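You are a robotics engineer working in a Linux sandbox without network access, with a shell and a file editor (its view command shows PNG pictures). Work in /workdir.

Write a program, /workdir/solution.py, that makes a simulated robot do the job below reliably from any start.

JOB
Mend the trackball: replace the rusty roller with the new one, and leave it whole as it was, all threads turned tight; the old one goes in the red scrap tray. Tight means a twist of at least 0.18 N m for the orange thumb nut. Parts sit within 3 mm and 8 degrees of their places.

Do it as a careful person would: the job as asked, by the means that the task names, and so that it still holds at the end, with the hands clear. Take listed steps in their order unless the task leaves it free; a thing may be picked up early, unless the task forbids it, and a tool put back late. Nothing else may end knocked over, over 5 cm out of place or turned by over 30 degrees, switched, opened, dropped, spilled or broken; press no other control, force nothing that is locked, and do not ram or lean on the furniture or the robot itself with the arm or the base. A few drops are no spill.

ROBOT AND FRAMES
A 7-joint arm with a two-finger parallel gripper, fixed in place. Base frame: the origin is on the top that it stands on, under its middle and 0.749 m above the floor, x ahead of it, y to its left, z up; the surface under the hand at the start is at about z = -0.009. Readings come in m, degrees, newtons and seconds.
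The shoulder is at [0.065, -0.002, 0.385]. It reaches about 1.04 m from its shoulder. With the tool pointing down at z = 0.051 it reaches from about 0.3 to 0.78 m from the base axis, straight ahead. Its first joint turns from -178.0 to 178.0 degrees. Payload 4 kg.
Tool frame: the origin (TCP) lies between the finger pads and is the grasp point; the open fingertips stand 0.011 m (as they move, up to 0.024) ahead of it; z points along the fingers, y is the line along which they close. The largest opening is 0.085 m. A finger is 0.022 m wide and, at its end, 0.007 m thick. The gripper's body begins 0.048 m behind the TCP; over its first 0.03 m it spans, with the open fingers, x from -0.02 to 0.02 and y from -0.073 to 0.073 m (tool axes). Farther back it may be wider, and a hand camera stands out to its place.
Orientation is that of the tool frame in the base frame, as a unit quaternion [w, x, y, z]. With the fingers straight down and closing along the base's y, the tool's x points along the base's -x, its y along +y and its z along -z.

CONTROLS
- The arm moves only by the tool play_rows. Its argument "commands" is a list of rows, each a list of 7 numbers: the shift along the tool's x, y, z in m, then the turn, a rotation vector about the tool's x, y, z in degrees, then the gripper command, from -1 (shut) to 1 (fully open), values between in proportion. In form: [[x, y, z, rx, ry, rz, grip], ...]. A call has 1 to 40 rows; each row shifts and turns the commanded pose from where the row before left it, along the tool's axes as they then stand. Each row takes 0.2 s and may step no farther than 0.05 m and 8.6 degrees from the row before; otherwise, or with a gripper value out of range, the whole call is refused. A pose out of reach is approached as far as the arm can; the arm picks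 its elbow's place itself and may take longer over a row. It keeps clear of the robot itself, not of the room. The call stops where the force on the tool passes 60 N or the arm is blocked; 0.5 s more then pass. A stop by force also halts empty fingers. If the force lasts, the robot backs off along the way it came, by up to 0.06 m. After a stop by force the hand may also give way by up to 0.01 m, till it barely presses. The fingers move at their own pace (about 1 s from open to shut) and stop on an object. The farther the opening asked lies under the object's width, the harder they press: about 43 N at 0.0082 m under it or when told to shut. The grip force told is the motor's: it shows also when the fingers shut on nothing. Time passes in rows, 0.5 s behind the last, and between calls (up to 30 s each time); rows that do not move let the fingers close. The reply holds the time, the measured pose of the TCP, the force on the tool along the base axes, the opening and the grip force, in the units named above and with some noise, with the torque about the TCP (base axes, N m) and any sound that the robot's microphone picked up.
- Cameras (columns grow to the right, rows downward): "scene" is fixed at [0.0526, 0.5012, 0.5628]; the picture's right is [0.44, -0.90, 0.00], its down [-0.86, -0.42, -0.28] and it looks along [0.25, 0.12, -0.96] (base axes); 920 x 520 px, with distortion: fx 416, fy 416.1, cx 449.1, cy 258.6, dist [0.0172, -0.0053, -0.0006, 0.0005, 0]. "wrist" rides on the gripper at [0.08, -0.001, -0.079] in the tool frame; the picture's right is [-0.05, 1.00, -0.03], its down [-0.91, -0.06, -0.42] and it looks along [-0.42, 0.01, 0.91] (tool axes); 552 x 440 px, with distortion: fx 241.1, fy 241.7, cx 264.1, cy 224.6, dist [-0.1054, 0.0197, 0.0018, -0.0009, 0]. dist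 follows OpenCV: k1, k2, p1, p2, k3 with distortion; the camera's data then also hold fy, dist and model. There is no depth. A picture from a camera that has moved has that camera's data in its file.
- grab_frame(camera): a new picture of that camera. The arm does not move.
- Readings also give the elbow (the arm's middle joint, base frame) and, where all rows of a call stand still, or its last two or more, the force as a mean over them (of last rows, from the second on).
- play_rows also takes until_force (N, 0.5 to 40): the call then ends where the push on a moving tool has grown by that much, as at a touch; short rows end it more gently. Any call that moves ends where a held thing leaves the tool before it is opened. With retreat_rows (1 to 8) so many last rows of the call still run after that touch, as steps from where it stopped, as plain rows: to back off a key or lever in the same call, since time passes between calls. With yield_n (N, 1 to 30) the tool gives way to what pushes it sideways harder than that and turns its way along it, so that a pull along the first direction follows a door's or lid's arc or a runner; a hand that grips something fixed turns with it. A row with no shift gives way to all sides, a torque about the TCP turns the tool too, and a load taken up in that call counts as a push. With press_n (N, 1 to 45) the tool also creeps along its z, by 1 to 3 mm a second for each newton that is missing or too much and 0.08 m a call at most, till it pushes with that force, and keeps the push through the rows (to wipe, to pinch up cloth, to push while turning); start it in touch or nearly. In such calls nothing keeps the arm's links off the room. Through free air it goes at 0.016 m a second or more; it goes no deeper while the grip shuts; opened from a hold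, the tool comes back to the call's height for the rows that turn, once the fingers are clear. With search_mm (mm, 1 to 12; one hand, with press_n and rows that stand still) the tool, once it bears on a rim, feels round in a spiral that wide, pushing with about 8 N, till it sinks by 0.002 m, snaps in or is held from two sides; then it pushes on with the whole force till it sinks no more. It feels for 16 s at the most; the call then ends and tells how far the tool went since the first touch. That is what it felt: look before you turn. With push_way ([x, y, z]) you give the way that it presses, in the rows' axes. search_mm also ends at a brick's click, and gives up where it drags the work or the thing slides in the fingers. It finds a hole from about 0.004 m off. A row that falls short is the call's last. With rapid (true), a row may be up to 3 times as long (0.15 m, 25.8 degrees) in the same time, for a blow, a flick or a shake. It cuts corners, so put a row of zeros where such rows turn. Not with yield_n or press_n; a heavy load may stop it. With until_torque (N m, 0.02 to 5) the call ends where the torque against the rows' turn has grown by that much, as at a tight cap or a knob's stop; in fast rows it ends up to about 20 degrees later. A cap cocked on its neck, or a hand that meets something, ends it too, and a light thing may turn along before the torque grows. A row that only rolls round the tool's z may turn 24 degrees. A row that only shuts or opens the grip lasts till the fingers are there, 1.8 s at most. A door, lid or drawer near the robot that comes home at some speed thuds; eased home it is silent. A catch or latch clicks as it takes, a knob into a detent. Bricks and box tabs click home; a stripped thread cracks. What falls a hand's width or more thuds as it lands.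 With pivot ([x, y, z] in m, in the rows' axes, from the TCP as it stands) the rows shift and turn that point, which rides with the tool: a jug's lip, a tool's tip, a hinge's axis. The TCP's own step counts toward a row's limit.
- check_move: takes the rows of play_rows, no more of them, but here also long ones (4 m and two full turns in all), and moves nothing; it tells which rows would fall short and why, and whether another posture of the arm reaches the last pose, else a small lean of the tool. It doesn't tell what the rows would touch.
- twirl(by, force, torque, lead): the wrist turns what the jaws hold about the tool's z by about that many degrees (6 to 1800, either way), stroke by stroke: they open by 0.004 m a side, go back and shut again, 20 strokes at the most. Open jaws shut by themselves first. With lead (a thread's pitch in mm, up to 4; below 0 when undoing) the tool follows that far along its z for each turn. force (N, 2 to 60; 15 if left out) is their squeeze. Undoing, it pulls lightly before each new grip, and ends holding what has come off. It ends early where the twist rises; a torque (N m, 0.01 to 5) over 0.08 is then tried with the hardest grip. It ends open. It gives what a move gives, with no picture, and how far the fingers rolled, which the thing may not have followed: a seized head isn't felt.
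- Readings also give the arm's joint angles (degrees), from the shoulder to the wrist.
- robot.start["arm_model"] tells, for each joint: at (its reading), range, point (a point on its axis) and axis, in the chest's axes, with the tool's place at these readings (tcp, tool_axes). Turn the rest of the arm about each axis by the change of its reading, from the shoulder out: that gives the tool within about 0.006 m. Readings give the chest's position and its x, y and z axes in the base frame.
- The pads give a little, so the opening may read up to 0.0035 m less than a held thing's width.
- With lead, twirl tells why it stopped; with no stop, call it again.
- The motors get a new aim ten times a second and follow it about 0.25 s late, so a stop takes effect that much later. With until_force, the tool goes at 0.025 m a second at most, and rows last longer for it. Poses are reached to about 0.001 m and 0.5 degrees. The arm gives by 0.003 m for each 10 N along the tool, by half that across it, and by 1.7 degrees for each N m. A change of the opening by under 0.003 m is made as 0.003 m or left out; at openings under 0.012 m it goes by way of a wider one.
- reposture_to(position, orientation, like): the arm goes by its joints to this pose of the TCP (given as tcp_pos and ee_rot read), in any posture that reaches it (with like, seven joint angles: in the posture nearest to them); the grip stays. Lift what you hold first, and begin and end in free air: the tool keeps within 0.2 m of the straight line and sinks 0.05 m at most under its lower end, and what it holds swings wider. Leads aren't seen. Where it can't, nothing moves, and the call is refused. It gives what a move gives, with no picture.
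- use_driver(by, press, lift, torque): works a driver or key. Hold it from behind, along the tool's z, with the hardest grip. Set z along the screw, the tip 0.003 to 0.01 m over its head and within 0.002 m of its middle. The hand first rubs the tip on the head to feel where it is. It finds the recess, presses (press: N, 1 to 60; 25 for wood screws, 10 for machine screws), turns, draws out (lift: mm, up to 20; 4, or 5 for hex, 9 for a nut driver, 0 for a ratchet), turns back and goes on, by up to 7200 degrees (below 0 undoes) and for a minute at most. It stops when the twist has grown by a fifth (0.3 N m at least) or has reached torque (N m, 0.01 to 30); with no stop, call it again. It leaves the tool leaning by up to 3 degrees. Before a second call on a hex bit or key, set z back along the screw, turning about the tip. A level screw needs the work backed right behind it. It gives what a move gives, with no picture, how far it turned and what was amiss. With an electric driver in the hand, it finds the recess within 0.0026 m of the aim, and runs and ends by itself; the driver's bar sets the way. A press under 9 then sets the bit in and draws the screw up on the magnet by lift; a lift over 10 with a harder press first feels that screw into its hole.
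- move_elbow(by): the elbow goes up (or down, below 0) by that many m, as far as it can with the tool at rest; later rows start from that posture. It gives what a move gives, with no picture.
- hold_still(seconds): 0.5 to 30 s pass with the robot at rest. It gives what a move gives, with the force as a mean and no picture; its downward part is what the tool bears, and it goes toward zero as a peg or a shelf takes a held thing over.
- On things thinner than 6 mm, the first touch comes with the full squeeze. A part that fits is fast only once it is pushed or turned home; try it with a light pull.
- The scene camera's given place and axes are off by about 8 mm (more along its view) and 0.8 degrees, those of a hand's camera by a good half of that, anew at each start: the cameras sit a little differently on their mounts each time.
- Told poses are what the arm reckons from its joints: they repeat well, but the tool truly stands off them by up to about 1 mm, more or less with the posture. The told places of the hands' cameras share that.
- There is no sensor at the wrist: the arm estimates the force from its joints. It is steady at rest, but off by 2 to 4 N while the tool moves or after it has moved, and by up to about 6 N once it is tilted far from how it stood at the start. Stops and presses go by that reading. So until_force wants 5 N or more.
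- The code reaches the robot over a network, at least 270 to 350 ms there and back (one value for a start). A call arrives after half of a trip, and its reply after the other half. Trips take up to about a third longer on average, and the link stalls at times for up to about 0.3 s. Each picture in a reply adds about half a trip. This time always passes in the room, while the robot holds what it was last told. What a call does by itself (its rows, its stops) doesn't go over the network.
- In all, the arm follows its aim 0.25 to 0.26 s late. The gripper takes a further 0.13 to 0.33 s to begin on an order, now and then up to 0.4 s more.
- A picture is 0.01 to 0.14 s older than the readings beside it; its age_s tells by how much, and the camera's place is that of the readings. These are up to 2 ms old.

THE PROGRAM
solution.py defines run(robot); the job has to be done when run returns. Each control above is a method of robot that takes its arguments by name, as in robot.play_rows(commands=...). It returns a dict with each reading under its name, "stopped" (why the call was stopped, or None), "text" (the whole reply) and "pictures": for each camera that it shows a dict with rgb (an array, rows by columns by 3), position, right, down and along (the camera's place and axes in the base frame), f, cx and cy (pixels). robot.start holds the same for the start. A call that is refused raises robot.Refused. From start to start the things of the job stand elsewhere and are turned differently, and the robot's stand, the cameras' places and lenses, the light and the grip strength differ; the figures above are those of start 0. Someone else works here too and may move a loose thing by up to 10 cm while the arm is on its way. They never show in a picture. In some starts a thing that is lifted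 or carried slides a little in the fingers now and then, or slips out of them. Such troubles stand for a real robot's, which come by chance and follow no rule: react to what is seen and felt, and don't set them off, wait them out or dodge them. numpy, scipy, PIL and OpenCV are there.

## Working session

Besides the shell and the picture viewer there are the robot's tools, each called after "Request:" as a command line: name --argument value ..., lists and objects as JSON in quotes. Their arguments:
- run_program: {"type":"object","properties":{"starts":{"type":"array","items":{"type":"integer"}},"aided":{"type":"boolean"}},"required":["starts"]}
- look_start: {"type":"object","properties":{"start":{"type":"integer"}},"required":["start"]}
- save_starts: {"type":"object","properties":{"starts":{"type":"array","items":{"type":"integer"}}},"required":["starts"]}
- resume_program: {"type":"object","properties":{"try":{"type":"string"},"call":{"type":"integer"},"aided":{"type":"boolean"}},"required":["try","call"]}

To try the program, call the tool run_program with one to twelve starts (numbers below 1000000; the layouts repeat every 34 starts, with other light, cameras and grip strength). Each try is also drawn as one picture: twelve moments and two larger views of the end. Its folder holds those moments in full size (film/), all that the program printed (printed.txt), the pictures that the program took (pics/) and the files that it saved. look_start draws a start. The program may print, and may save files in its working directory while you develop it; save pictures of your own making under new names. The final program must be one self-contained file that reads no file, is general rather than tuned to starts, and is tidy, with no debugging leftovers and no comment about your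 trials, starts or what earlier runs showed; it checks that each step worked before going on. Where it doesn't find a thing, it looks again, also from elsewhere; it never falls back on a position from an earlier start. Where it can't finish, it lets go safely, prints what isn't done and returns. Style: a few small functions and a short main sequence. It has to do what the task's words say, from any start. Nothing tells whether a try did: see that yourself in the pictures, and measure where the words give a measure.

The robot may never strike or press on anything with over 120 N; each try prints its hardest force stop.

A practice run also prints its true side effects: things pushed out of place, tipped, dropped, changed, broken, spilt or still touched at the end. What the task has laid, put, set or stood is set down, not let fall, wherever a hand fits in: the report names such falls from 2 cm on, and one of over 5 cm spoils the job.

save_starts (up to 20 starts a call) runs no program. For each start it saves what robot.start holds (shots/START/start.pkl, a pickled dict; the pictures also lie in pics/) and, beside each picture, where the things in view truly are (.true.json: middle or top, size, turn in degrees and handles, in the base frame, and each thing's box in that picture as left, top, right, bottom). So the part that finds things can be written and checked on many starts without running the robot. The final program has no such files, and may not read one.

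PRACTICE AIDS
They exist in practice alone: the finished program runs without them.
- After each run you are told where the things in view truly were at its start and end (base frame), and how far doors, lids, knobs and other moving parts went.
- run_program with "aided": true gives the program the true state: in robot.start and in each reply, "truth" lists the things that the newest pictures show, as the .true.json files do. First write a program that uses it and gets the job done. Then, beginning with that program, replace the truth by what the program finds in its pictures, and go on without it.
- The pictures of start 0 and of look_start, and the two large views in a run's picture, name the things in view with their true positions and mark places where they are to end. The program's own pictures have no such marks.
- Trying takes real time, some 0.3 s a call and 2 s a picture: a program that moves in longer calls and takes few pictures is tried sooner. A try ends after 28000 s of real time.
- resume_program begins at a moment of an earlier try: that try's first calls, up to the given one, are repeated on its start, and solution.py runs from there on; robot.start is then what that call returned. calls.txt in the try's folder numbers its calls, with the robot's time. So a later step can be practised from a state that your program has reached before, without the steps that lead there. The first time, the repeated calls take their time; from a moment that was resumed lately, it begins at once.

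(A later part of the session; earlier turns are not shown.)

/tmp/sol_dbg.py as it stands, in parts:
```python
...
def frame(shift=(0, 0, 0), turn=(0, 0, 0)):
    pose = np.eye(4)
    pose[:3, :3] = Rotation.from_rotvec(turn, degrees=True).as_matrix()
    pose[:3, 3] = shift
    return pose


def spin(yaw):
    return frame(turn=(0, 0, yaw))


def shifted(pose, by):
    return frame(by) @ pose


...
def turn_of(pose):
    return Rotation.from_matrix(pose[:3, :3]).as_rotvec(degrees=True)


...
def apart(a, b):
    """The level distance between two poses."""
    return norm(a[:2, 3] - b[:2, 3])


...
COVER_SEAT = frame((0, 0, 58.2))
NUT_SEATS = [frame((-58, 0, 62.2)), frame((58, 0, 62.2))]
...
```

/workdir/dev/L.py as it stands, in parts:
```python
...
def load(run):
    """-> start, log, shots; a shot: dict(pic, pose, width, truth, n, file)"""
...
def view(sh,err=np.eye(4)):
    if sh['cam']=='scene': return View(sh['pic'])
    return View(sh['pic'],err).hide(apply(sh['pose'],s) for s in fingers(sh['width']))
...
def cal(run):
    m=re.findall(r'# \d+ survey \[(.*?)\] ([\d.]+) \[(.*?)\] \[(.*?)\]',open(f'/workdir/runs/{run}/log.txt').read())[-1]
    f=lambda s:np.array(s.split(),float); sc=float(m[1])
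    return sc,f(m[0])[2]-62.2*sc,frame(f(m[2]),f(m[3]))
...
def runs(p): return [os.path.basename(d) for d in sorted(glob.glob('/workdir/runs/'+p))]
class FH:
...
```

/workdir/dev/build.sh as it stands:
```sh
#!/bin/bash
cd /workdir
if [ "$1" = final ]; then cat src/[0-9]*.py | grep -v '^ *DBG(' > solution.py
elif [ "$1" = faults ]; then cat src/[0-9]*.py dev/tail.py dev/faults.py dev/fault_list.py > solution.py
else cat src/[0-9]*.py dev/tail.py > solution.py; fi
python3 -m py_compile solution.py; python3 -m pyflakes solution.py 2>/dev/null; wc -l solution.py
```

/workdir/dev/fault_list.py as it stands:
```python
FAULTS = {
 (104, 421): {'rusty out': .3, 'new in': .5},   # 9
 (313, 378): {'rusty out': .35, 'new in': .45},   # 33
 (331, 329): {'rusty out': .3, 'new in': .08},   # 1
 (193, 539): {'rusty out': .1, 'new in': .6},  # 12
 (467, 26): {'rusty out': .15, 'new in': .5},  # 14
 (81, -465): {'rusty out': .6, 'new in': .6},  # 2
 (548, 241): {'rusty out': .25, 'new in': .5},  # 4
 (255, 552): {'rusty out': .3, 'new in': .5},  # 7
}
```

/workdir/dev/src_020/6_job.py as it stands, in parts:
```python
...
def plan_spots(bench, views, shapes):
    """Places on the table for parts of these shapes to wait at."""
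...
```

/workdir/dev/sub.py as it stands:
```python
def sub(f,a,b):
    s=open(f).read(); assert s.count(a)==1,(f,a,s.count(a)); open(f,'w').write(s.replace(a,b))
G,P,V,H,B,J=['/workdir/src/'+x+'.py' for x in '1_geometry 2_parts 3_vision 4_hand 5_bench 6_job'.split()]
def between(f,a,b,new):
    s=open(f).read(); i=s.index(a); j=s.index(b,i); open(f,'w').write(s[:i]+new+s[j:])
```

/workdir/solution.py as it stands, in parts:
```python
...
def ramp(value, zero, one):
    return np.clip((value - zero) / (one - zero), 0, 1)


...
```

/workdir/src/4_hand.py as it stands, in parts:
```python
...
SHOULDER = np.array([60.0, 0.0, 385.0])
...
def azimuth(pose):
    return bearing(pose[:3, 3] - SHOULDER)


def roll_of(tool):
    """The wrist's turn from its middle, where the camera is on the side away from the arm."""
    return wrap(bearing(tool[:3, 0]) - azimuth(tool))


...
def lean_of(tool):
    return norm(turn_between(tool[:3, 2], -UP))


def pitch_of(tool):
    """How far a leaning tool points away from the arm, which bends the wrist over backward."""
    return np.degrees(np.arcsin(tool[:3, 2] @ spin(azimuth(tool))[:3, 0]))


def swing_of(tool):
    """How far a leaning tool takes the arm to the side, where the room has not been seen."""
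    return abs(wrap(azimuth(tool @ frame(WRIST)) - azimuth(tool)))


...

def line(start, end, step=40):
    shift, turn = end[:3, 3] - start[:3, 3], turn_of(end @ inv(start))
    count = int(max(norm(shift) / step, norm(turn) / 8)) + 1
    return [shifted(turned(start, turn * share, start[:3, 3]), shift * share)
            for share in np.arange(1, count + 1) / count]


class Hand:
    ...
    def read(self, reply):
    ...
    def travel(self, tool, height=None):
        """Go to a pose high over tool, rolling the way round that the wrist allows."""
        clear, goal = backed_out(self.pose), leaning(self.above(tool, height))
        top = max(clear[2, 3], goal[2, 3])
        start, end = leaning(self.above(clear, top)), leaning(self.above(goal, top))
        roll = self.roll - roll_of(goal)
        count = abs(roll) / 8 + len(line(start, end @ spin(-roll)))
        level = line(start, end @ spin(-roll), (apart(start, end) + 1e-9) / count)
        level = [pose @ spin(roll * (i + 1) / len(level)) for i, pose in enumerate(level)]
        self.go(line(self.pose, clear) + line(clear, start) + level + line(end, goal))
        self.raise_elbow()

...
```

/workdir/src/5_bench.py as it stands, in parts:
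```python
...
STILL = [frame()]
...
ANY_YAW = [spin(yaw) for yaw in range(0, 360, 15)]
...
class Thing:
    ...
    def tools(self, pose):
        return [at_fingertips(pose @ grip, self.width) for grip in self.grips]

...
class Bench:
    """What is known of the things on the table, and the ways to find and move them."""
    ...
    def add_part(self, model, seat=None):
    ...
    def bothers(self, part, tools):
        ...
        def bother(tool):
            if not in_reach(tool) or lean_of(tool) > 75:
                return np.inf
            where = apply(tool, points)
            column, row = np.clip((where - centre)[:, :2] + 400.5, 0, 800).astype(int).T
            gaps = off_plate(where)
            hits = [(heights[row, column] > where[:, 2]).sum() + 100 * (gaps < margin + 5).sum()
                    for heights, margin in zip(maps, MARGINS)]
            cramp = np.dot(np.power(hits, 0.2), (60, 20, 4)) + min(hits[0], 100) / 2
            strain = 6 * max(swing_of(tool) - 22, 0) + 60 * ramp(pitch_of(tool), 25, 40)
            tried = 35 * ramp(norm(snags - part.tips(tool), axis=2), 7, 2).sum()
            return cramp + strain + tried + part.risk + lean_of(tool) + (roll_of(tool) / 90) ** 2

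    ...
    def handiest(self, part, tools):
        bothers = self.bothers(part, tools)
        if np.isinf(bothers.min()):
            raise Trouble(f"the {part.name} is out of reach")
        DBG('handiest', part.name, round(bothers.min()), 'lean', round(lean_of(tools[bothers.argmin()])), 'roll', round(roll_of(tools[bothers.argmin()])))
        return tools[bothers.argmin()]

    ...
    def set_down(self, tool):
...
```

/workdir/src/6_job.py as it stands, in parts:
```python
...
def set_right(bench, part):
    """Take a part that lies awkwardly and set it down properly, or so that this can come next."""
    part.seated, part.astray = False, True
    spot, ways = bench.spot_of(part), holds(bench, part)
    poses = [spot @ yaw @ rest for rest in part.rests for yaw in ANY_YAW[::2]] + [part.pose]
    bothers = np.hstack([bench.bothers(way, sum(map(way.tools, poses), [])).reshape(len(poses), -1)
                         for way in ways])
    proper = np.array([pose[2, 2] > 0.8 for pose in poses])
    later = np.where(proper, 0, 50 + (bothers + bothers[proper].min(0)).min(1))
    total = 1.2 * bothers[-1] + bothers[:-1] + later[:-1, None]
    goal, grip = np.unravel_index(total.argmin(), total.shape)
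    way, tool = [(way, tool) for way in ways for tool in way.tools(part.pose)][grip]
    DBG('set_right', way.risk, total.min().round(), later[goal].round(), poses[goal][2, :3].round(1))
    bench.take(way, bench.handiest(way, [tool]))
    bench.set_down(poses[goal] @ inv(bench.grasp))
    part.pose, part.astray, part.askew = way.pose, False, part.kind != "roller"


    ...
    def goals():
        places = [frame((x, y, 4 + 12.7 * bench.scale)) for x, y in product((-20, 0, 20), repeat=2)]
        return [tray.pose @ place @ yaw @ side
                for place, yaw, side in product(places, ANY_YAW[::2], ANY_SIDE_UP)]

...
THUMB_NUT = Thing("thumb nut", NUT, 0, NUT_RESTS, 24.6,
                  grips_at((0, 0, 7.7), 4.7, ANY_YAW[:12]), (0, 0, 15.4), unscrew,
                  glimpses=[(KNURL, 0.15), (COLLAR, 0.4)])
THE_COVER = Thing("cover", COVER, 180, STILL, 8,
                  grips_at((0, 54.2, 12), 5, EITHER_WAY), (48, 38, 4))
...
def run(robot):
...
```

```bash
cd /workdir && python3 - <<'E'
exec(open('dev/sub.py').read())
sub(H,'''def line(start, end, step=40):
    shift, turn = end[:3, 3] - start[:3, 3], turn_of(end @ inv(start))
    count = int(max(norm(shift) / step, norm(turn) / 8)) + 1
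''','''def line(start, end, step=40, extra=0):
    shift, turn = end[:3, 3] - start[:3, 3], turn_of(end @ inv(start))
    count = int(max(norm(shift) / step, norm(turn) / 8)) + 1 + extra
''')
sub(H,'''        count = abs(roll) / 8 + len(line(start, end @ spin(-roll)))
        level = line(start, end @ spin(-roll), (apart(start, end) + 1e-9) / count)
''','''        level = line(start, end @ spin(-roll), extra=int(abs(roll) / 8) + 1)
''')
between(J,'''    poses = [spot @ yaw @ rest for rest in part.rests''','''    part.pose, part.astray, part.askew = way.pose''','''    goals = [spot @ yaw @ rest for rest in part.rests for yaw in ANY_YAW[::2]]
    round_from_above = part.period == 0 and part.pose[2, 2] < -0.8
    starts = [part.pose @ yaw for yaw in (ANY_YAW if round_from_above else STILL)]

    def bothers(poses):
        return np.hstack([bench.bothers(way, sum(map(way.tools, poses), [])).reshape(len(poses), -1)
                          for way in ways])

    taking, putting = bothers(starts), bothers(goals)
    proper = np.array([goal[2, 2] > 0.8 for goal in goals])
    later = np.where(proper, 0, 50 + (putting + putting[proper].min(0)).min(1).clip(max=300))
    total = 1.2 * taking.min(0) + putting + later[:, None]
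    goal, grip = np.unravel_index(total.argmin(), total.shape)
    start = starts[taking[:, grip].argmin()]
    way, tool = [(way, tool) for way in ways for tool in way.tools(start)][grip]
    DBG('set_right', way.risk, total.min().round(), later[goal].round(), goals[goal][2, :3].round(1))
    part.pose = way.pose = start
    bench.take(way, bench.handiest(way, [tool]))
    bench.set_down(goals[goal] @ inv(bench.grasp))
''')
E
sed -n '/^def set_right/,/^def lift_out/p' src/6_job.py
cat > dev/t_x.py <<'E'
exec(open('/workdir/dev/L.py').read())
from multiprocessing import Pool
O=[]
def DBG(t,*a):
    if t=='set_right': O.append(a[1:])
def one(run):
    st,log,shots=load(run); sc,tz,err=cal(run); T={}
    for _,_,o in log[:24]:
        for t in o.get('truth') or []: T[t['name']]=t
    P=lambda t:frame((*np.multiply(t['centre'][:2],1e3),tz),(0,0,t['yaw']))
    b=Bench(FH()); b.scale,b.table=sc,tz
    b.base.pose=P(T['trackball base']); b.scrap_tray.pose=P(T['red scrap tray']); b.spares_tray.pose=P(T['spares tray'])
    nuts=[b.add_part(THUMB_NUT,s) for s in NUT_SEATS]; c=b.add_part(THE_COVER,COVER_SEAT)
    b.plan_spots([c]+nuts,[view(s,err) for s in shots if s['cam']=='wrist' and s['pose'][2,3]>250][:2])
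    d=lambda t:'lean %.0f pitch %.0f swing %.0f roll %.0f'%(lean_of(t),pitch_of(t),swing_of(t),roll_of(t))
    def take(way,tool): b.held,b.grasp=way,inv(tool)@way.pose; O.append(d(tool))
    def down(tool): b.held.pose=tool@b.grasp; O.append(d(tool))
    b.take,b.set_down=take,down
    nut=nuts[0]; nut.pose=shifted(nut.spot,-70*spin(azimuth(nut.spot))[:3,0])@nut.rests[2]
    for k in range(4):
        if nut.toppled: O.clear(); r=apart(nut.pose,frame(SHOULDER)); set_right(b,nut); print(run[-4:],k,'R%.0f'%r,*O,flush=True)
with Pool(3) as P: P.map(one,runs('059*'),1)
E
python3 dev/t_x.py | sed 's/np.float64//g; s/array//' | sort
```

```text
def set_right(bench, part):
    """Take a part that lies awkwardly and set it down properly, or so that this can come next."""
    part.seated, part.astray = False, True
    spot, ways = bench.spot_of(part), holds(bench, part)
    goals = [spot @ yaw @ rest for rest in part.rests for yaw in ANY_YAW[::2]]
    round_from_above = part.period == 0 and part.pose[2, 2] < -0.8
    starts = [part.pose @ yaw for yaw in (ANY_YAW if round_from_above else STILL)]

    def bothers(poses):
        return np.hstack([bench.bothers(way, sum(map(way.tools, poses), [])).reshape(len(poses), -1)
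                          for way in ways])

    taking, putting = bothers(starts), bothers(goals)
    proper = np.array([goal[2, 2] > 0.8 for goal in goals])
    later = np.where(proper, 0, 50 + (putting + putting[proper].min(0)).min(1).clip(max=300))
    total = 1.2 * taking.min(0) + putting + later[:, None]
    goal, grip = np.unravel_index(total.argmin(), total.shape)
    start = starts[taking[:, grip].argmin()]
    way, tool = [(way, tool) for way in ways for tool in way.tools(start)][grip]
    DBG('set_right', way.risk, total.min().round(), later[goal].round(), goals[goal][2, :3].round(1))
    part.pose = way.pose = start
    bench.take(way, bench.handiest(way, [tool]))
    bench.set_down(goals[goal] @ inv(bench.grasp))
    part.pose, part.astray, part.askew = way.pose, False, part.kind != "roller"


def lift_out(bench, part):
3079 0 R516 ((250.0), (147.0), ([-1.,  0.,  0.])) lean 50 pitch -25 swing 17 roll -124 lean 40 pitch 7 swing 20 roll 102
3079 1 R586 ((107.0), (0.0), ([0., 0., 1.])) lean 50 pitch -11 swing 19 roll 105 lean 40 pitch -12 swing 16 roll 71
3081 0 R479 ((699.0), (142.0), ([-1.,  0.,  0.])) lean 60 pitch -25 swing 21 roll -60 lean 30 pitch 6 swing 16 roll -77
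3081 1 R549 ((100.0), (0.0), ([0., 0., 1.])) lean 40 pitch -10 swing 18 roll -75 lean 50 pitch -11 swing 21 roll 104
3084 0 R333 ((333.0), (147.0), ([-1.,  0.,  0.])) lean 50 pitch -41 swing 12 roll -150 lean 40 pitch 19 swing 30 roll 121
3084 1 R403 ((112.0), (0.0), ([0., 0., 1.])) lean 60 pitch -30 swing 21 roll 125 lean 30 pitch -2 swing 21 roll -87
3085 0 R311 ((250.0), (153.0), ([-1.,  0.,  0.])) lean 20 pitch -5 swing 17 roll -74 lean 70 pitch -42 swing 19 roll 136
3085 1 R381 ((111.0), (0.0), ([0., 0., 1.])) lean 30 pitch 20 swing 23 roll 132 lean 60 pitch -39 swing 17 roll 136
3086 0 R368 ((398.0), (151.0), ([-1.,  0.,  0.])) lean 50 pitch -48 swing 5 roll 166 lean 40 pitch -34 swing 9 roll 30
3086 1 R438 ((106.0), (0.0), ([0., 0., 1.])) lean 20 pitch 17 swing 9 roll -149 lean 70 pitch -30 swing 22 roll -122
3088 0 R372 ((242.0), (144.0), ([-1.,  0.,  0.])) lean 30 pitch -30 swing 1 roll 4 lean 60 pitch -35 swing 18 roll -132
3088 1 R442 ((101.0), (0.0), ([0., 0., 1.])) lean 30 pitch 18 swing 20 roll -129 lean 60 pitch -36 swing 17 roll -133
```

```bash
cd /workdir && python3 - <<'E'
exec(open('dev/sub.py').read())
sub(B,'''            strain = 6 * max(swing_of(tool) - 22, 0) + 60 * ramp(pitch_of(tool), 25, 40)
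''','''            strain = 6 * max(swing_of(tool) - 22, 0) + 60 * ramp(pitch_of(tool), 25, 40)
            strain += max(lean_of(tool) - 52, 0)
''')
E
python3 dev/t_x.py | sed 's/np.float64//g; s/array//' | sort
dev/build.sh && echo "DROPS = {'thumb nut': 5, 'sensor': 2}" >> solution.py && cat dev/drops3.py >> solution.py && python3 -m py_compile solution.py
```

```text
3079 0 R516 ((250.0), (147.0), ([-1.,  0.,  0.])) lean 50 pitch -25 swing 17 roll -124 lean 40 pitch 7 swing 20 roll 102
3079 1 R586 ((107.0), (0.0), ([0., 0., 1.])) lean 50 pitch -11 swing 19 roll 105 lean 40 pitch -12 swing 16 roll 71
3081 0 R479 ((709.0), (142.0), ([-1.,  0.,  0.])) lean 60 pitch -25 swing 21 roll -60 lean 30 pitch 6 swing 16 roll -77
3081 1 R549 ((100.0), (0.0), ([0., 0., 1.])) lean 40 pitch -10 swing 18 roll -75 lean 50 pitch -11 swing 21 roll 104
3084 0 R333 ((342.0), (156.0), ([-1.,  0.,  0.])) lean 50 pitch -41 swing 12 roll -150 lean 40 pitch 19 swing 30 roll 121
3084 1 R403 ((121.0), (0.0), ([0., 0., 1.])) lean 60 pitch -30 swing 21 roll 125 lean 30 pitch -2 swing 21 roll -87
3085 0 R311 ((267.0), (161.0), ([-1.,  0.,  0.])) lean 40 pitch -20 swing 22 roll -58 lean 50 pitch -33 swing 17 roll 135
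3085 1 R381 ((119.0), (0.0), ([0., 0., 1.])) lean 30 pitch 20 swing 23 roll 132 lean 60 pitch -39 swing 17 roll 136
3086 0 R368 ((416.0), (169.0), ([-1.,  0.,  0.])) lean 50 pitch -48 swing 5 roll 166 lean 40 pitch -34 swing 9 roll 30
3086 1 R438 ((124.0), (0.0), ([0., 0., 1.])) lean 20 pitch 17 swing 9 roll -149 lean 70 pitch -30 swing 22 roll -122
3088 0 R372 ((252.0), (152.0), ([-1.,  0.,  0.])) lean 40 pitch -40 swing 1 roll 4 lean 50 pitch -31 swing 16 roll -132
3088 1 R442 ((109.0), (0.0), ([0., 0., 1.])) lean 30 pitch 18 swing 20 roll -129 lean 60 pitch -36 swing 17 roll -133
1669 solution.py
```

Request:
run_program --starts '[3081,3085,3086,3088,3079,3084]' --aided true

```text
start 3081: the program ran to its end; ended at 4272 s after 1068 calls; force stops 0; side effects: none; picture: runs/060_start3081/film.png
truly, at the start (base frame, m): trackball base middle [0.34, 0.289, 0.028], turned 64.0 degrees; new roller middle [0.222, 0.085, 0.011], turned 23.0 degrees; red ball middle [0.34, 0.289, 0.044], turned 64.0 degrees; trackball cover middle [0.34, 0.289, 0.058], turned 64.0 degrees; orange thumb nut middle [0.315, 0.238, 0.059], turned 64.0 degrees; orange thumb nut middle [0.365, 0.34, 0.059], turned 64.0 degrees; scrap top [0.673, 0.427, -0.004], turned 22.0 degrees; trackball leaflet middle [0.261, 0.537, 0.124], turned 32.0 degrees; spares tray middle [0.203, 0.119, 0.002], turned 23.0 degrees
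truly, at the end (base frame, m): trackball base middle [0.339, 0.289, 0.028], turned 64.0 degrees; new roller middle [0.222, 0.085, 0.011], turned 23.0 degrees; red ball middle [0.339, 0.29, 0.044], turned 64.0 degrees; trackball cover middle [0.339, 0.289, 0.058], turned 64.0 degrees; orange thumb nut middle [0.433, 0.403, -0.001], turned -137.0 degrees; orange thumb nut middle [0.364, 0.34, 0.059], turned 64.0 degrees; scrap top [0.673, 0.427, -0.004], turned 22.0 degrees; trackball leaflet middle [0.261, 0.537, 0.124], turned 32.0 degrees; red scrap tray middle [0.673, 0.427, 0.006], turned 22.0 degrees; red lead plug middle [0.458, 0.732, -0.003], turned 32.0 degrees; orange lead plug middle [0.477, 0.743, -0.003], turned 32.0 degrees; spares tray middle [0.203, 0.119, 0.002], turned 23.0 degrees; orange lead plug middle [0.511, 0.765, -0.003], turned 32.0 degrees; yellow lead plug middle [0.53, 0.774, -0.003], turned 32.0 degrees; yellow lead plug middle [0.564, 0.796, -0.003], turned 32.0 degrees
nut 1 true/seen 180/180 180/180 180/180 None/180 None/180 180/180 180/180 180/180 None/180 180/180 None/180 None/180 180/180 180/180 180/180 None/180 180/180 180/180 180/180 180/180 180/180 180/180 180/180 180/180 None/180 180/180 None/180 180/180 180/180 180/180 None/180 180/180 180/180 None/180 180/180 180/180 None/180 180/180 180/180 None/180 180/180 180/180 180/180 180/180 None/180 180/180 180/180 None/180 None/180 None/180 180/180 None/180 None/180 180/180 None/180 180/180 180/180 None/180 None/180 None/180 180/180 None/180 180/180 retries 9 then held at []
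Stopped, as _drop keeps failing. Not done: open the trackball, swap the roller, close the trackball.
calls 1068 real 5724 cpu 1503

start 3085: the program ran to its end; ended at 4087 s after 995 calls; force stops 0; side effects: none; picture: runs/060_start3085/film.png
truly, at the start (base frame, m): trackball base middle [0.294, 0.417, 0.033], turned 82.0 degrees; new roller middle [0.278, 0.139, 0.015], turned 61.0 degrees; red ball middle [0.294, 0.417, 0.048], turned 82.0 degrees; trackball cover middle [0.294, 0.417, 0.062], turned 82.0 degrees; orange thumb nut middle [0.287, 0.361, 0.064], turned 82.0 degrees; orange thumb nut middle [0.302, 0.473, 0.064], turned 82.0 degrees; scrap top [0.282, 0.732, 0.0], turned 107.0 degrees; trackball leaflet middle [-0.047, 0.459, 0.129], turned 85.0 degrees; red scrap tray middle [0.282, 0.732, 0.01], turned 107.0 degrees; spares tray middle [0.242, 0.155, 0.007], turned 61.0 degrees
truly, at the end (base frame, m): trackball base middle [0.294, 0.417, 0.033], turned 83.0 degrees; new roller middle [0.278, 0.139, 0.015], turned 61.0 degrees; red ball middle [0.294, 0.417, 0.048], turned 83.0 degrees; trackball cover middle [0.294, 0.417, 0.062], turned 83.0 degrees; orange thumb nut middle [0.33, 0.553, 0.003], turned -53.0 degrees; orange thumb nut middle [0.301, 0.473, 0.064], turned 83.0 degrees; scrap top [0.282, 0.732, 0.0], turned 107.0 degrees; red scrap tray middle [0.282, 0.732, 0.01], turned 107.0 degrees; trackball leaflet middle [-0.047, 0.459, 0.129], turned 85.0 degrees; spares tray middle [0.242, 0.155, 0.007], turned 61.0 degrees; red lead plug middle [-0.086, 0.693, 0.002], turned 85.0 degrees
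nut 1 true/seen 180/180 None/180 180/180 180/180 None/180 180/180 180/180 180/180 180/180 None/180 None/180 180/180 180/180 180/180 180/180 180/180 180/180 None/180 None/180 180/180 180/180 180/180 None/180 180/180 180/180 None/180 180/180 180/180 180/180 None/180 180/180 None/180 180/180 180/180 180/180 180/180 180/180 180/180 180/180 180/180 180/180 180/180 180/180 None/180 None/180 None/180 180/180 180/180 180/180 180/180 None/180 None/180 None/180 180/180 None/180 None/180 180/180 180/180 180/180 retries 9 then held at []
Stopped, as _drop keeps failing. Not done: open the trackball, swap the roller, close the trackball.
calls 995 real 5483 cpu 1423

start 3086: the program ran to its end; ended at 4671 s after 1189 calls; force stops 0; side effects: none; picture: runs/060_start3086/film.png
truly, at the start (base frame, m): trackball base middle [0.205, -0.508, 0.031], turned 134.0 degrees; new roller middle [0.191, -0.81, 0.014], turned 97.0 degrees; red ball middle [0.205, -0.508, 0.048], turned 134.0 degrees; trackball cover middle [0.205, -0.508, 0.062], turned 134.0 degrees; orange thumb nut middle [0.246, -0.551, 0.064], turned 134.0 degrees; orange thumb nut middle [0.165, -0.466, 0.064], turned 134.0 degrees; scrap top [0.199, -0.24, -0.002], turned 84.0 degrees; trackball leaflet middle [-0.134, -0.529, 0.126], turned 90.0 degrees; red scrap tray middle [0.199, -0.24, 0.008], turned 84.0 degrees; spares tray middle [0.152, -0.819, 0.005], turned 97.0 degrees
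truly, at the end (base frame, m): trackball base middle [0.205, -0.509, 0.031], turned 133.0 degrees; new roller middle [0.191, -0.81, 0.014], turned 97.0 degrees; red ball middle [0.205, -0.509, 0.048], turned 133.0 degrees; trackball cover middle [0.205, -0.509, 0.062], turned 133.0 degrees; orange thumb nut middle [0.245, -0.552, 0.064], turned 133.0 degrees; orange thumb nut middle [0.101, -0.412, 0.001], turned 27.0 degrees; scrap top [0.199, -0.24, -0.002], turned 84.0 degrees; red scrap tray middle [0.199, -0.24, 0.008], turned 84.0 degrees; trackball leaflet middle [-0.134, -0.529, 0.126], turned 90.0 degrees; spares tray middle [0.152, -0.819, 0.005], turned 97.0 degrees
nut 1 true/seen 90/90 90/90 90/90 90/90 90/90 90/90 90/90 retries 0 then held at [62]
nut 2 true/seen 180/180 180/180 None/180 180/180 180/180 180/180 None/180 None/180 180/180 None/180 None/180 180/180 180/180 None/180 None/180 180/180 None/180 180/180 None/180 180/180 180/180 180/180 180/180 180/180 180/180 None/180 180/180 None/180 None/180 180/180 180/180 None/180 None/180 180/180 180/180 180/180 180/180 180/180 180/180 None/180 None/180 180/180 180/180 None/180 180/180 180/180 None/180 180/180 180/180 180/180 180/180 None/180 180/180 180/180 180/180 None/180 None/180 None/180 180/180 180/180 None/180 None/180 180/180 retries 9 then held at []
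Stopped, as _drop keeps failing. Not done: open the trackball, swap the roller, close the trackball.
calls 1189 real 6058 cpu 1553

start 3088: the program ran to its end; ended at 4294 s after 1054 calls; force stops 0; side effects: none; picture: runs/060_start3088/film.png
truly, at the start (base frame, m): trackball base middle [0.565, 0.252, 0.04], turned -156.0 degrees; new roller middle [0.807, 0.319, 0.021], turned 171.0 degrees; red ball middle [0.565, 0.252, 0.057], turned -156.0 degrees; trackball cover middle [0.565, 0.252, 0.073], turned -156.0 degrees; orange thumb nut middle [0.623, 0.278, 0.074], turned -156.0 degrees; orange thumb nut middle [0.508, 0.226, 0.074], turned -156.0 degrees; scrap top [0.184, 0.199, 0.003], turned -141.0 degrees; red scrap tray middle [0.184, 0.199, 0.013], turned -141.0 degrees
truly, at the end (base frame, m): trackball base middle [0.565, 0.251, 0.04], turned -155.0 degrees; new roller middle [0.807, 0.319, 0.021], turned 171.0 degrees; red ball middle [0.565, 0.251, 0.057], turned -155.0 degrees; trackball cover middle [0.565, 0.251, 0.073], turned -155.0 degrees; optical sensor middle [0.61, 0.229, 0.041], turned -65.0 degrees; orange thumb nut middle [0.622, 0.278, 0.074], turned -155.0 degrees; orange thumb nut middle [0.677, 0.147, 0.007], turned 31.0 degrees; scrap top [0.184, 0.199, 0.003], turned -141.0 degrees; spares tray middle [0.805, 0.275, 0.011], turned 171.0 degrees; trackball leaflet middle [0.533, -0.098, 0.132], turned -173.0 degrees
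nut 1 true/seen None/180 180/180 None/180 None/180 None/180 None/180 None/180 None/180 180/180 None/180 180/180 180/180 None/180 None/180 None/180 180/180 180/180 180/180 180/180 180/180 None/180 None/180 None/180 None/180 None/180 180/180 None/180 None/180 None/180 180/180 None/180 180/180 180/180 None/180 180/180 180/180 180/180 None/180 None/180 180/180 180/180 180/180 180/180 180/180 180/180 None/180 None/180 180/180 None/180 None/180 180/180 180/180 180/180 None/180 None/180 180/180 180/180 180/180 None/180 180/180 180/180 180/180 180/180 retries 9 then held at []
Stopped, as _drop keeps failing. Not done: open the trackball, swap the roller, close the trackball.
calls 1054 real 5620 cpu 1513

start 3079: the program ran to its end; ended at 3038 s after 374 calls; force stops 0; side effects: tb nut0 on the floor; picture: runs/060_start3079/film.png
truly, at the start (base frame, m): trackball base middle [0.141, -0.426, 0.033], turned 69.0 degrees; new roller middle [0.208, -0.755, 0.015], turned 130.0 degrees; red ball middle [0.141, -0.426, 0.05], turned 69.0 degrees; trackball cover middle [0.141, -0.426, 0.065], turned 69.0 degrees; orange thumb nut middle [0.12, -0.483, 0.066], turned 69.0 degrees; orange thumb nut middle [0.162, -0.37, 0.066], turned 69.0 degrees; scrap top [0.082, -0.242, -0.002], turned 116.0 degrees
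truly, at the end (base frame, m): trackball base middle [0.141, -0.426, 0.033], turned 69.0 degrees; new roller middle [0.208, -0.755, 0.015], turned 130.0 degrees; idler roller middle [0.129, -0.398, 0.027], turned 24.0 degrees; red ball middle [0.141, -0.426, 0.05], turned 69.0 degrees; trackball cover middle [0.141, -0.426, 0.065], turned 69.0 degrees; orange thumb nut middle [0.162, -0.37, 0.066], turned 69.0 degrees; rusty roller middle [0.171, -0.433, 0.027], turned 69.0 degrees; scrap top [0.082, -0.242, -0.002], turned 116.0 degrees; red scrap tray middle [0.082, -0.242, 0.009], turned 116.0 degrees; trackball leaflet middle [-0.159, -0.547, 0.127], turned 100.0 degrees; spares tray middle [0.179, -0.785, 0.006], turned 130.0 degrees
Stopped, as _drop keeps failing. Not done: open the trackball, swap the roller, close the trackball.
calls 374 real 5298 cpu 2175

start 3084: the program ran to its end; ended at 1927 s after 501 calls; force stops 0; side effects: the hand isn't clear of tb sensor; picture: runs/060_start3084/film.png
truly, at the start (base frame, m): trackball base middle [0.262, 0.486, 0.031], turned 84.0 degrees; new roller middle [0.2, 0.192, 0.013], turned 86.0 degrees; red ball middle [0.262, 0.486, 0.047], turned 84.0 degrees; trackball cover middle [0.262, 0.486, 0.061], turned 84.0 degrees; orange thumb nut middle [0.256, 0.428, 0.063], turned 84.0 degrees; orange thumb nut middle [0.268, 0.544, 0.063], turned 84.0 degrees; scrap top [0.247, 0.704, -0.003], turned 79.0 degrees; trackball leaflet middle [-0.076, 0.512, 0.126], turned 78.0 degrees; spares tray middle [0.16, 0.191, 0.004], turned 86.0 degrees; red scrap tray middle [0.247, 0.704, 0.006], turned 79.0 degrees
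truly, at the end (base frame, m): trackball base middle [0.262, 0.487, 0.031], turned 85.0 degrees; new roller middle [0.2, 0.192, 0.013], turned 86.0 degrees; steel roller middle [0.255, 0.458, 0.025], turned 175.0 degrees; idler roller middle [0.243, 0.51, 0.025], turned 40.0 degrees; red ball middle [0.093, 0.366, 0.022], turned 105.0 degrees; trackball cover middle [0.093, 0.366, 0.003], turned -90.0 degrees; optical sensor middle [0.146, 0.589, 0.01], turned -105.0 degrees; optical sensor middle [0.223, 0.461, 0.032], turned 175.0 degrees; orange thumb nut middle [0.275, 0.343, 0.001], turned 57.0 degrees; orange thumb nut middle [0.13, 0.513, 0.001], turned 63.0 degrees; rusty roller middle [0.292, 0.488, 0.025], turned 85.0 degrees; scrap top [0.247, 0.704, -0.003], turned 79.0 degrees; red scrap tray middle [0.247, 0.704, 0.006], turned 79.0 degrees; trackball leaflet middle [-0.076, 0.512, 0.126], turned 78.0 degrees; spares tray middle [0.16, 0.191, 0.004], turned 86.0 degrees
nut 1 true/seen 0/0 retries 0 then held at [1]
nut 2 true/seen 0/0 retries 0 then held at [0]
nut 3 true/seen None/180 90/90 0/0 retries 0 then held at [0]
nut 4 true/seen None/180 90/90 0/0 retries 0 then held at [1]
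nut 5 true/seen 0/0 retries 0 then held at []
sor 1 true/seen 111/90 90/90 0/0 retries 0 then held at [0]
sor 2 true/seen 90/90 90/90 0/0 retries 0 then held at []
CRASH SystemError('enough') [('run', 1641), ('run', 1612), ('swap_roller', 1591), ('attempt', 1709)]
calls 501 real 3001 cpu 661
```

```bash
cd /workdir && cp dev/final_049.py solution.py; for r in 3081 3085 3086 3088 3084; do echo == $r; grep -E '# [0-9]+ (set_right|TROUBLE)' runs/060_start$r/log.txt | head -9 | cut -c5-70 | tr '\n' '|'; echo; done; grep -B6 -A6 -m1 INJECT runs/060_start3079/log.txt | cut -c1-120; grep TROUBLE runs/060_start3079/log.txt | head -3 | cut -c1-140
sed -i "s/shifted(nut.spot,-70\*spin(azimuth(nut.spot))\[:3,0\])/nut.spot/" dev/t_x.py;  python3 dev/t_x.py | sed 's/np.float64//g; s/array//' | sort
```

```text
== 3081
86 set_right 0 350.0 350.0 [ 0.  0. -1.] |103 set_right 0 350.0 350.0 [ 0.  0. -1.] |120 set_right 0 350.0 350.0 [ 0.  0. -1.] |137 set_right 0 350.0 350.0 [ 0.  0. -1.] |155 set_right 0 350.0 350.0 [ 0.  0. -1.] |174 set_right 0 350.0 350.0 [ 0.  0. -1.] |192 TROUBLE the thumb nut is out of reach |196 set_right 0 350.0 350.0 [ 0.  0. -1.] |213 set_right 0 350.0 350.0 [ 0.  0. -1.] |
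== 3085
86 set_right 0 350.0 350.0 [ 0.  0. -1.] |103 set_right 0 350.0 350.0 [ 0.  0. -1.] |120 set_right 0 350.0 350.0 [ 0.  0. -1.] |137 set_right 0 350.0 350.0 [ 0.  0. -1.] |154 set_right 0 350.0 350.0 [ 0.  0. -1.] |171 set_right 0 350.0 350.0 [ 0.  0. -1.] |188 TROUBLE the thumb nut is out of reach |192 set_right 0 350.0 350.0 [ 0.  0. -1.] |209 set_right 0 350.0 350.0 [ 0.  0. -1.] |
== 3086
83 set_right 0 622.0 350.0 [-1.  0.  0.] |101 set_right 0 350.0 350.0 [-1.  0.  0.] |118 set_right 0 350.0 350.0 [-1.  0.  0.] |136 set_right 0 350.0 350.0 [-1.  0.  0.] |153 set_right 0 350.0 350.0 [-1.  0.  0.] |170 set_right 0 350.0 350.0 [-1.  0.  0.] |212 set_right 0 350.0 350.0 [ 0.  0. -1.] |230 set_right 0 350.0 350.0 [ 0.  0. -1.] |247 set_right 0 350.0 350.0 [ 0.  0. -1.] |
== 3088
83 set_right 0 350.0 350.0 [ 0.  0. -1.] |101 set_right 0 350.0 350.0 [ 0.  0. -1.] |118 set_right 0 350.0 350.0 [ 0.  0. -1.] |135 set_right 0 350.0 350.0 [ 0.  0. -1.] |152 set_right 0 350.0 350.0 [ 0.  0. -1.] |169 set_right 0 350.0 350.0 [ 0.  0. -1.] |186 TROUBLE the thumb nut is out of reach |190 set_right 0 350.0 350.0 [ 0.  0. -1.] |207 set_right 0 350.0 350.0 [ 0.  0. -1.] |
== 3084
134 set_right 0 292.0 155.0 [-1.  0.  0.] |152 set_right 0 120.0 0.0 [0. 0. 1.] |190 set_right 0 273.0 155.0 [-1.  0.  0.] |207 set_right 0 120.0 0.0 [0. 0. 1.] |396 set_right 0 231.0 231.0 [-1.  0.  0.] |413 set_right 0 191.0 0.0 [0. 0. 1.] |454 set_right 0 232.0 231.0 [ 0. -1.  0.] |472 set_right 0 191.0 0.0 [0. 0. 1.] |
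  # 71 TROUBLE a move ended early (stopped in row 11: the held thing left the tool; the commanded pose is now the measured one) 
  # 115 TROUBLE the thumb nut is nowhere to be seen 
  # 158 TROUBLE the thumb nut is nowhere to be seen 
3079 0 R586 ((249.0), (147.0), ([-1.,  0.,  0.])) lean 50 pitch -3 swing 21 roll -94 lean 40 pitch 7 swing 20 roll 102
3079 1 R586 ((107.0), (0.0), ([0., 0., 1.])) lean 50 pitch -11 swing 19 roll 105 lean 40 pitch -12 swing 16 roll 71
3081 0 R549 ((350.0), (350.0), ([ 0.,  0., -1.])) lean 0 pitch -0 swing 0 roll -2 lean 0 pitch 0 swing 0 roll 13
3081 1 R549 ((350.0), (350.0), ([ 0.,  0., -1.])) lean 0 pitch 0 swing 0 roll -2 lean 0 pitch 0 swing 0 roll 13
3081 2 R549 ((350.0), (350.0), ([ 0.,  0., -1.])) lean 0 pitch 0 swing 0 roll -2 lean 0 pitch 0 swing 0 roll 13
3081 3 R549 ((350.0), (350.0), ([ 0.,  0., -1.])) lean 0 pitch 0 swing 0 roll -2 lean 0 pitch 0 swing 0 roll 13
3084 0 R403 ((310.0), (156.0), ([-1.,  0.,  0.])) lean 60 pitch -17 swing 27 roll 109 lean 30 pitch 15 swing 22 roll 121
3084 1 R403 ((121.0), (0.0), ([0., 0., 1.])) lean 60 pitch -30 swing 21 roll 125 lean 30 pitch -2 swing 21 roll -87
3085 0 R381 ((261.0), (143.0), ([-1.,  0.,  0.])) lean 60 pitch -39 swing 17 roll 136 lean 30 pitch 20 swing 22 roll 134
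3085 1 R381 ((101.0), (0.0), ([0., 0., 1.])) lean 40 pitch -28 swing 14 roll -43 lean 50 pitch -33 swing 16 roll 136
3086 0 R438 ((270.0), (169.0), ([-1.,  0.,  0.])) lean 40 pitch -34 swing 9 roll 29 lean 50 pitch -42 swing 10 roll -150
3086 1 R438 ((124.0), (0.0), ([0., 0., 1.])) lean 20 pitch 17 swing 9 roll -149 lean 70 pitch -30 swing 22 roll -122
3088 0 R442 ((253.0), (152.0), ([-1.,  0.,  0.])) lean 40 pitch -33 swing 10 roll 33 lean 50 pitch -31 swing 16 roll -132
3088 1 R442 ((109.0), (0.0), ([0., 0., 1.])) lean 30 pitch 18 swing 20 roll -129 lean 60 pitch -36 swing 17 roll -133
```

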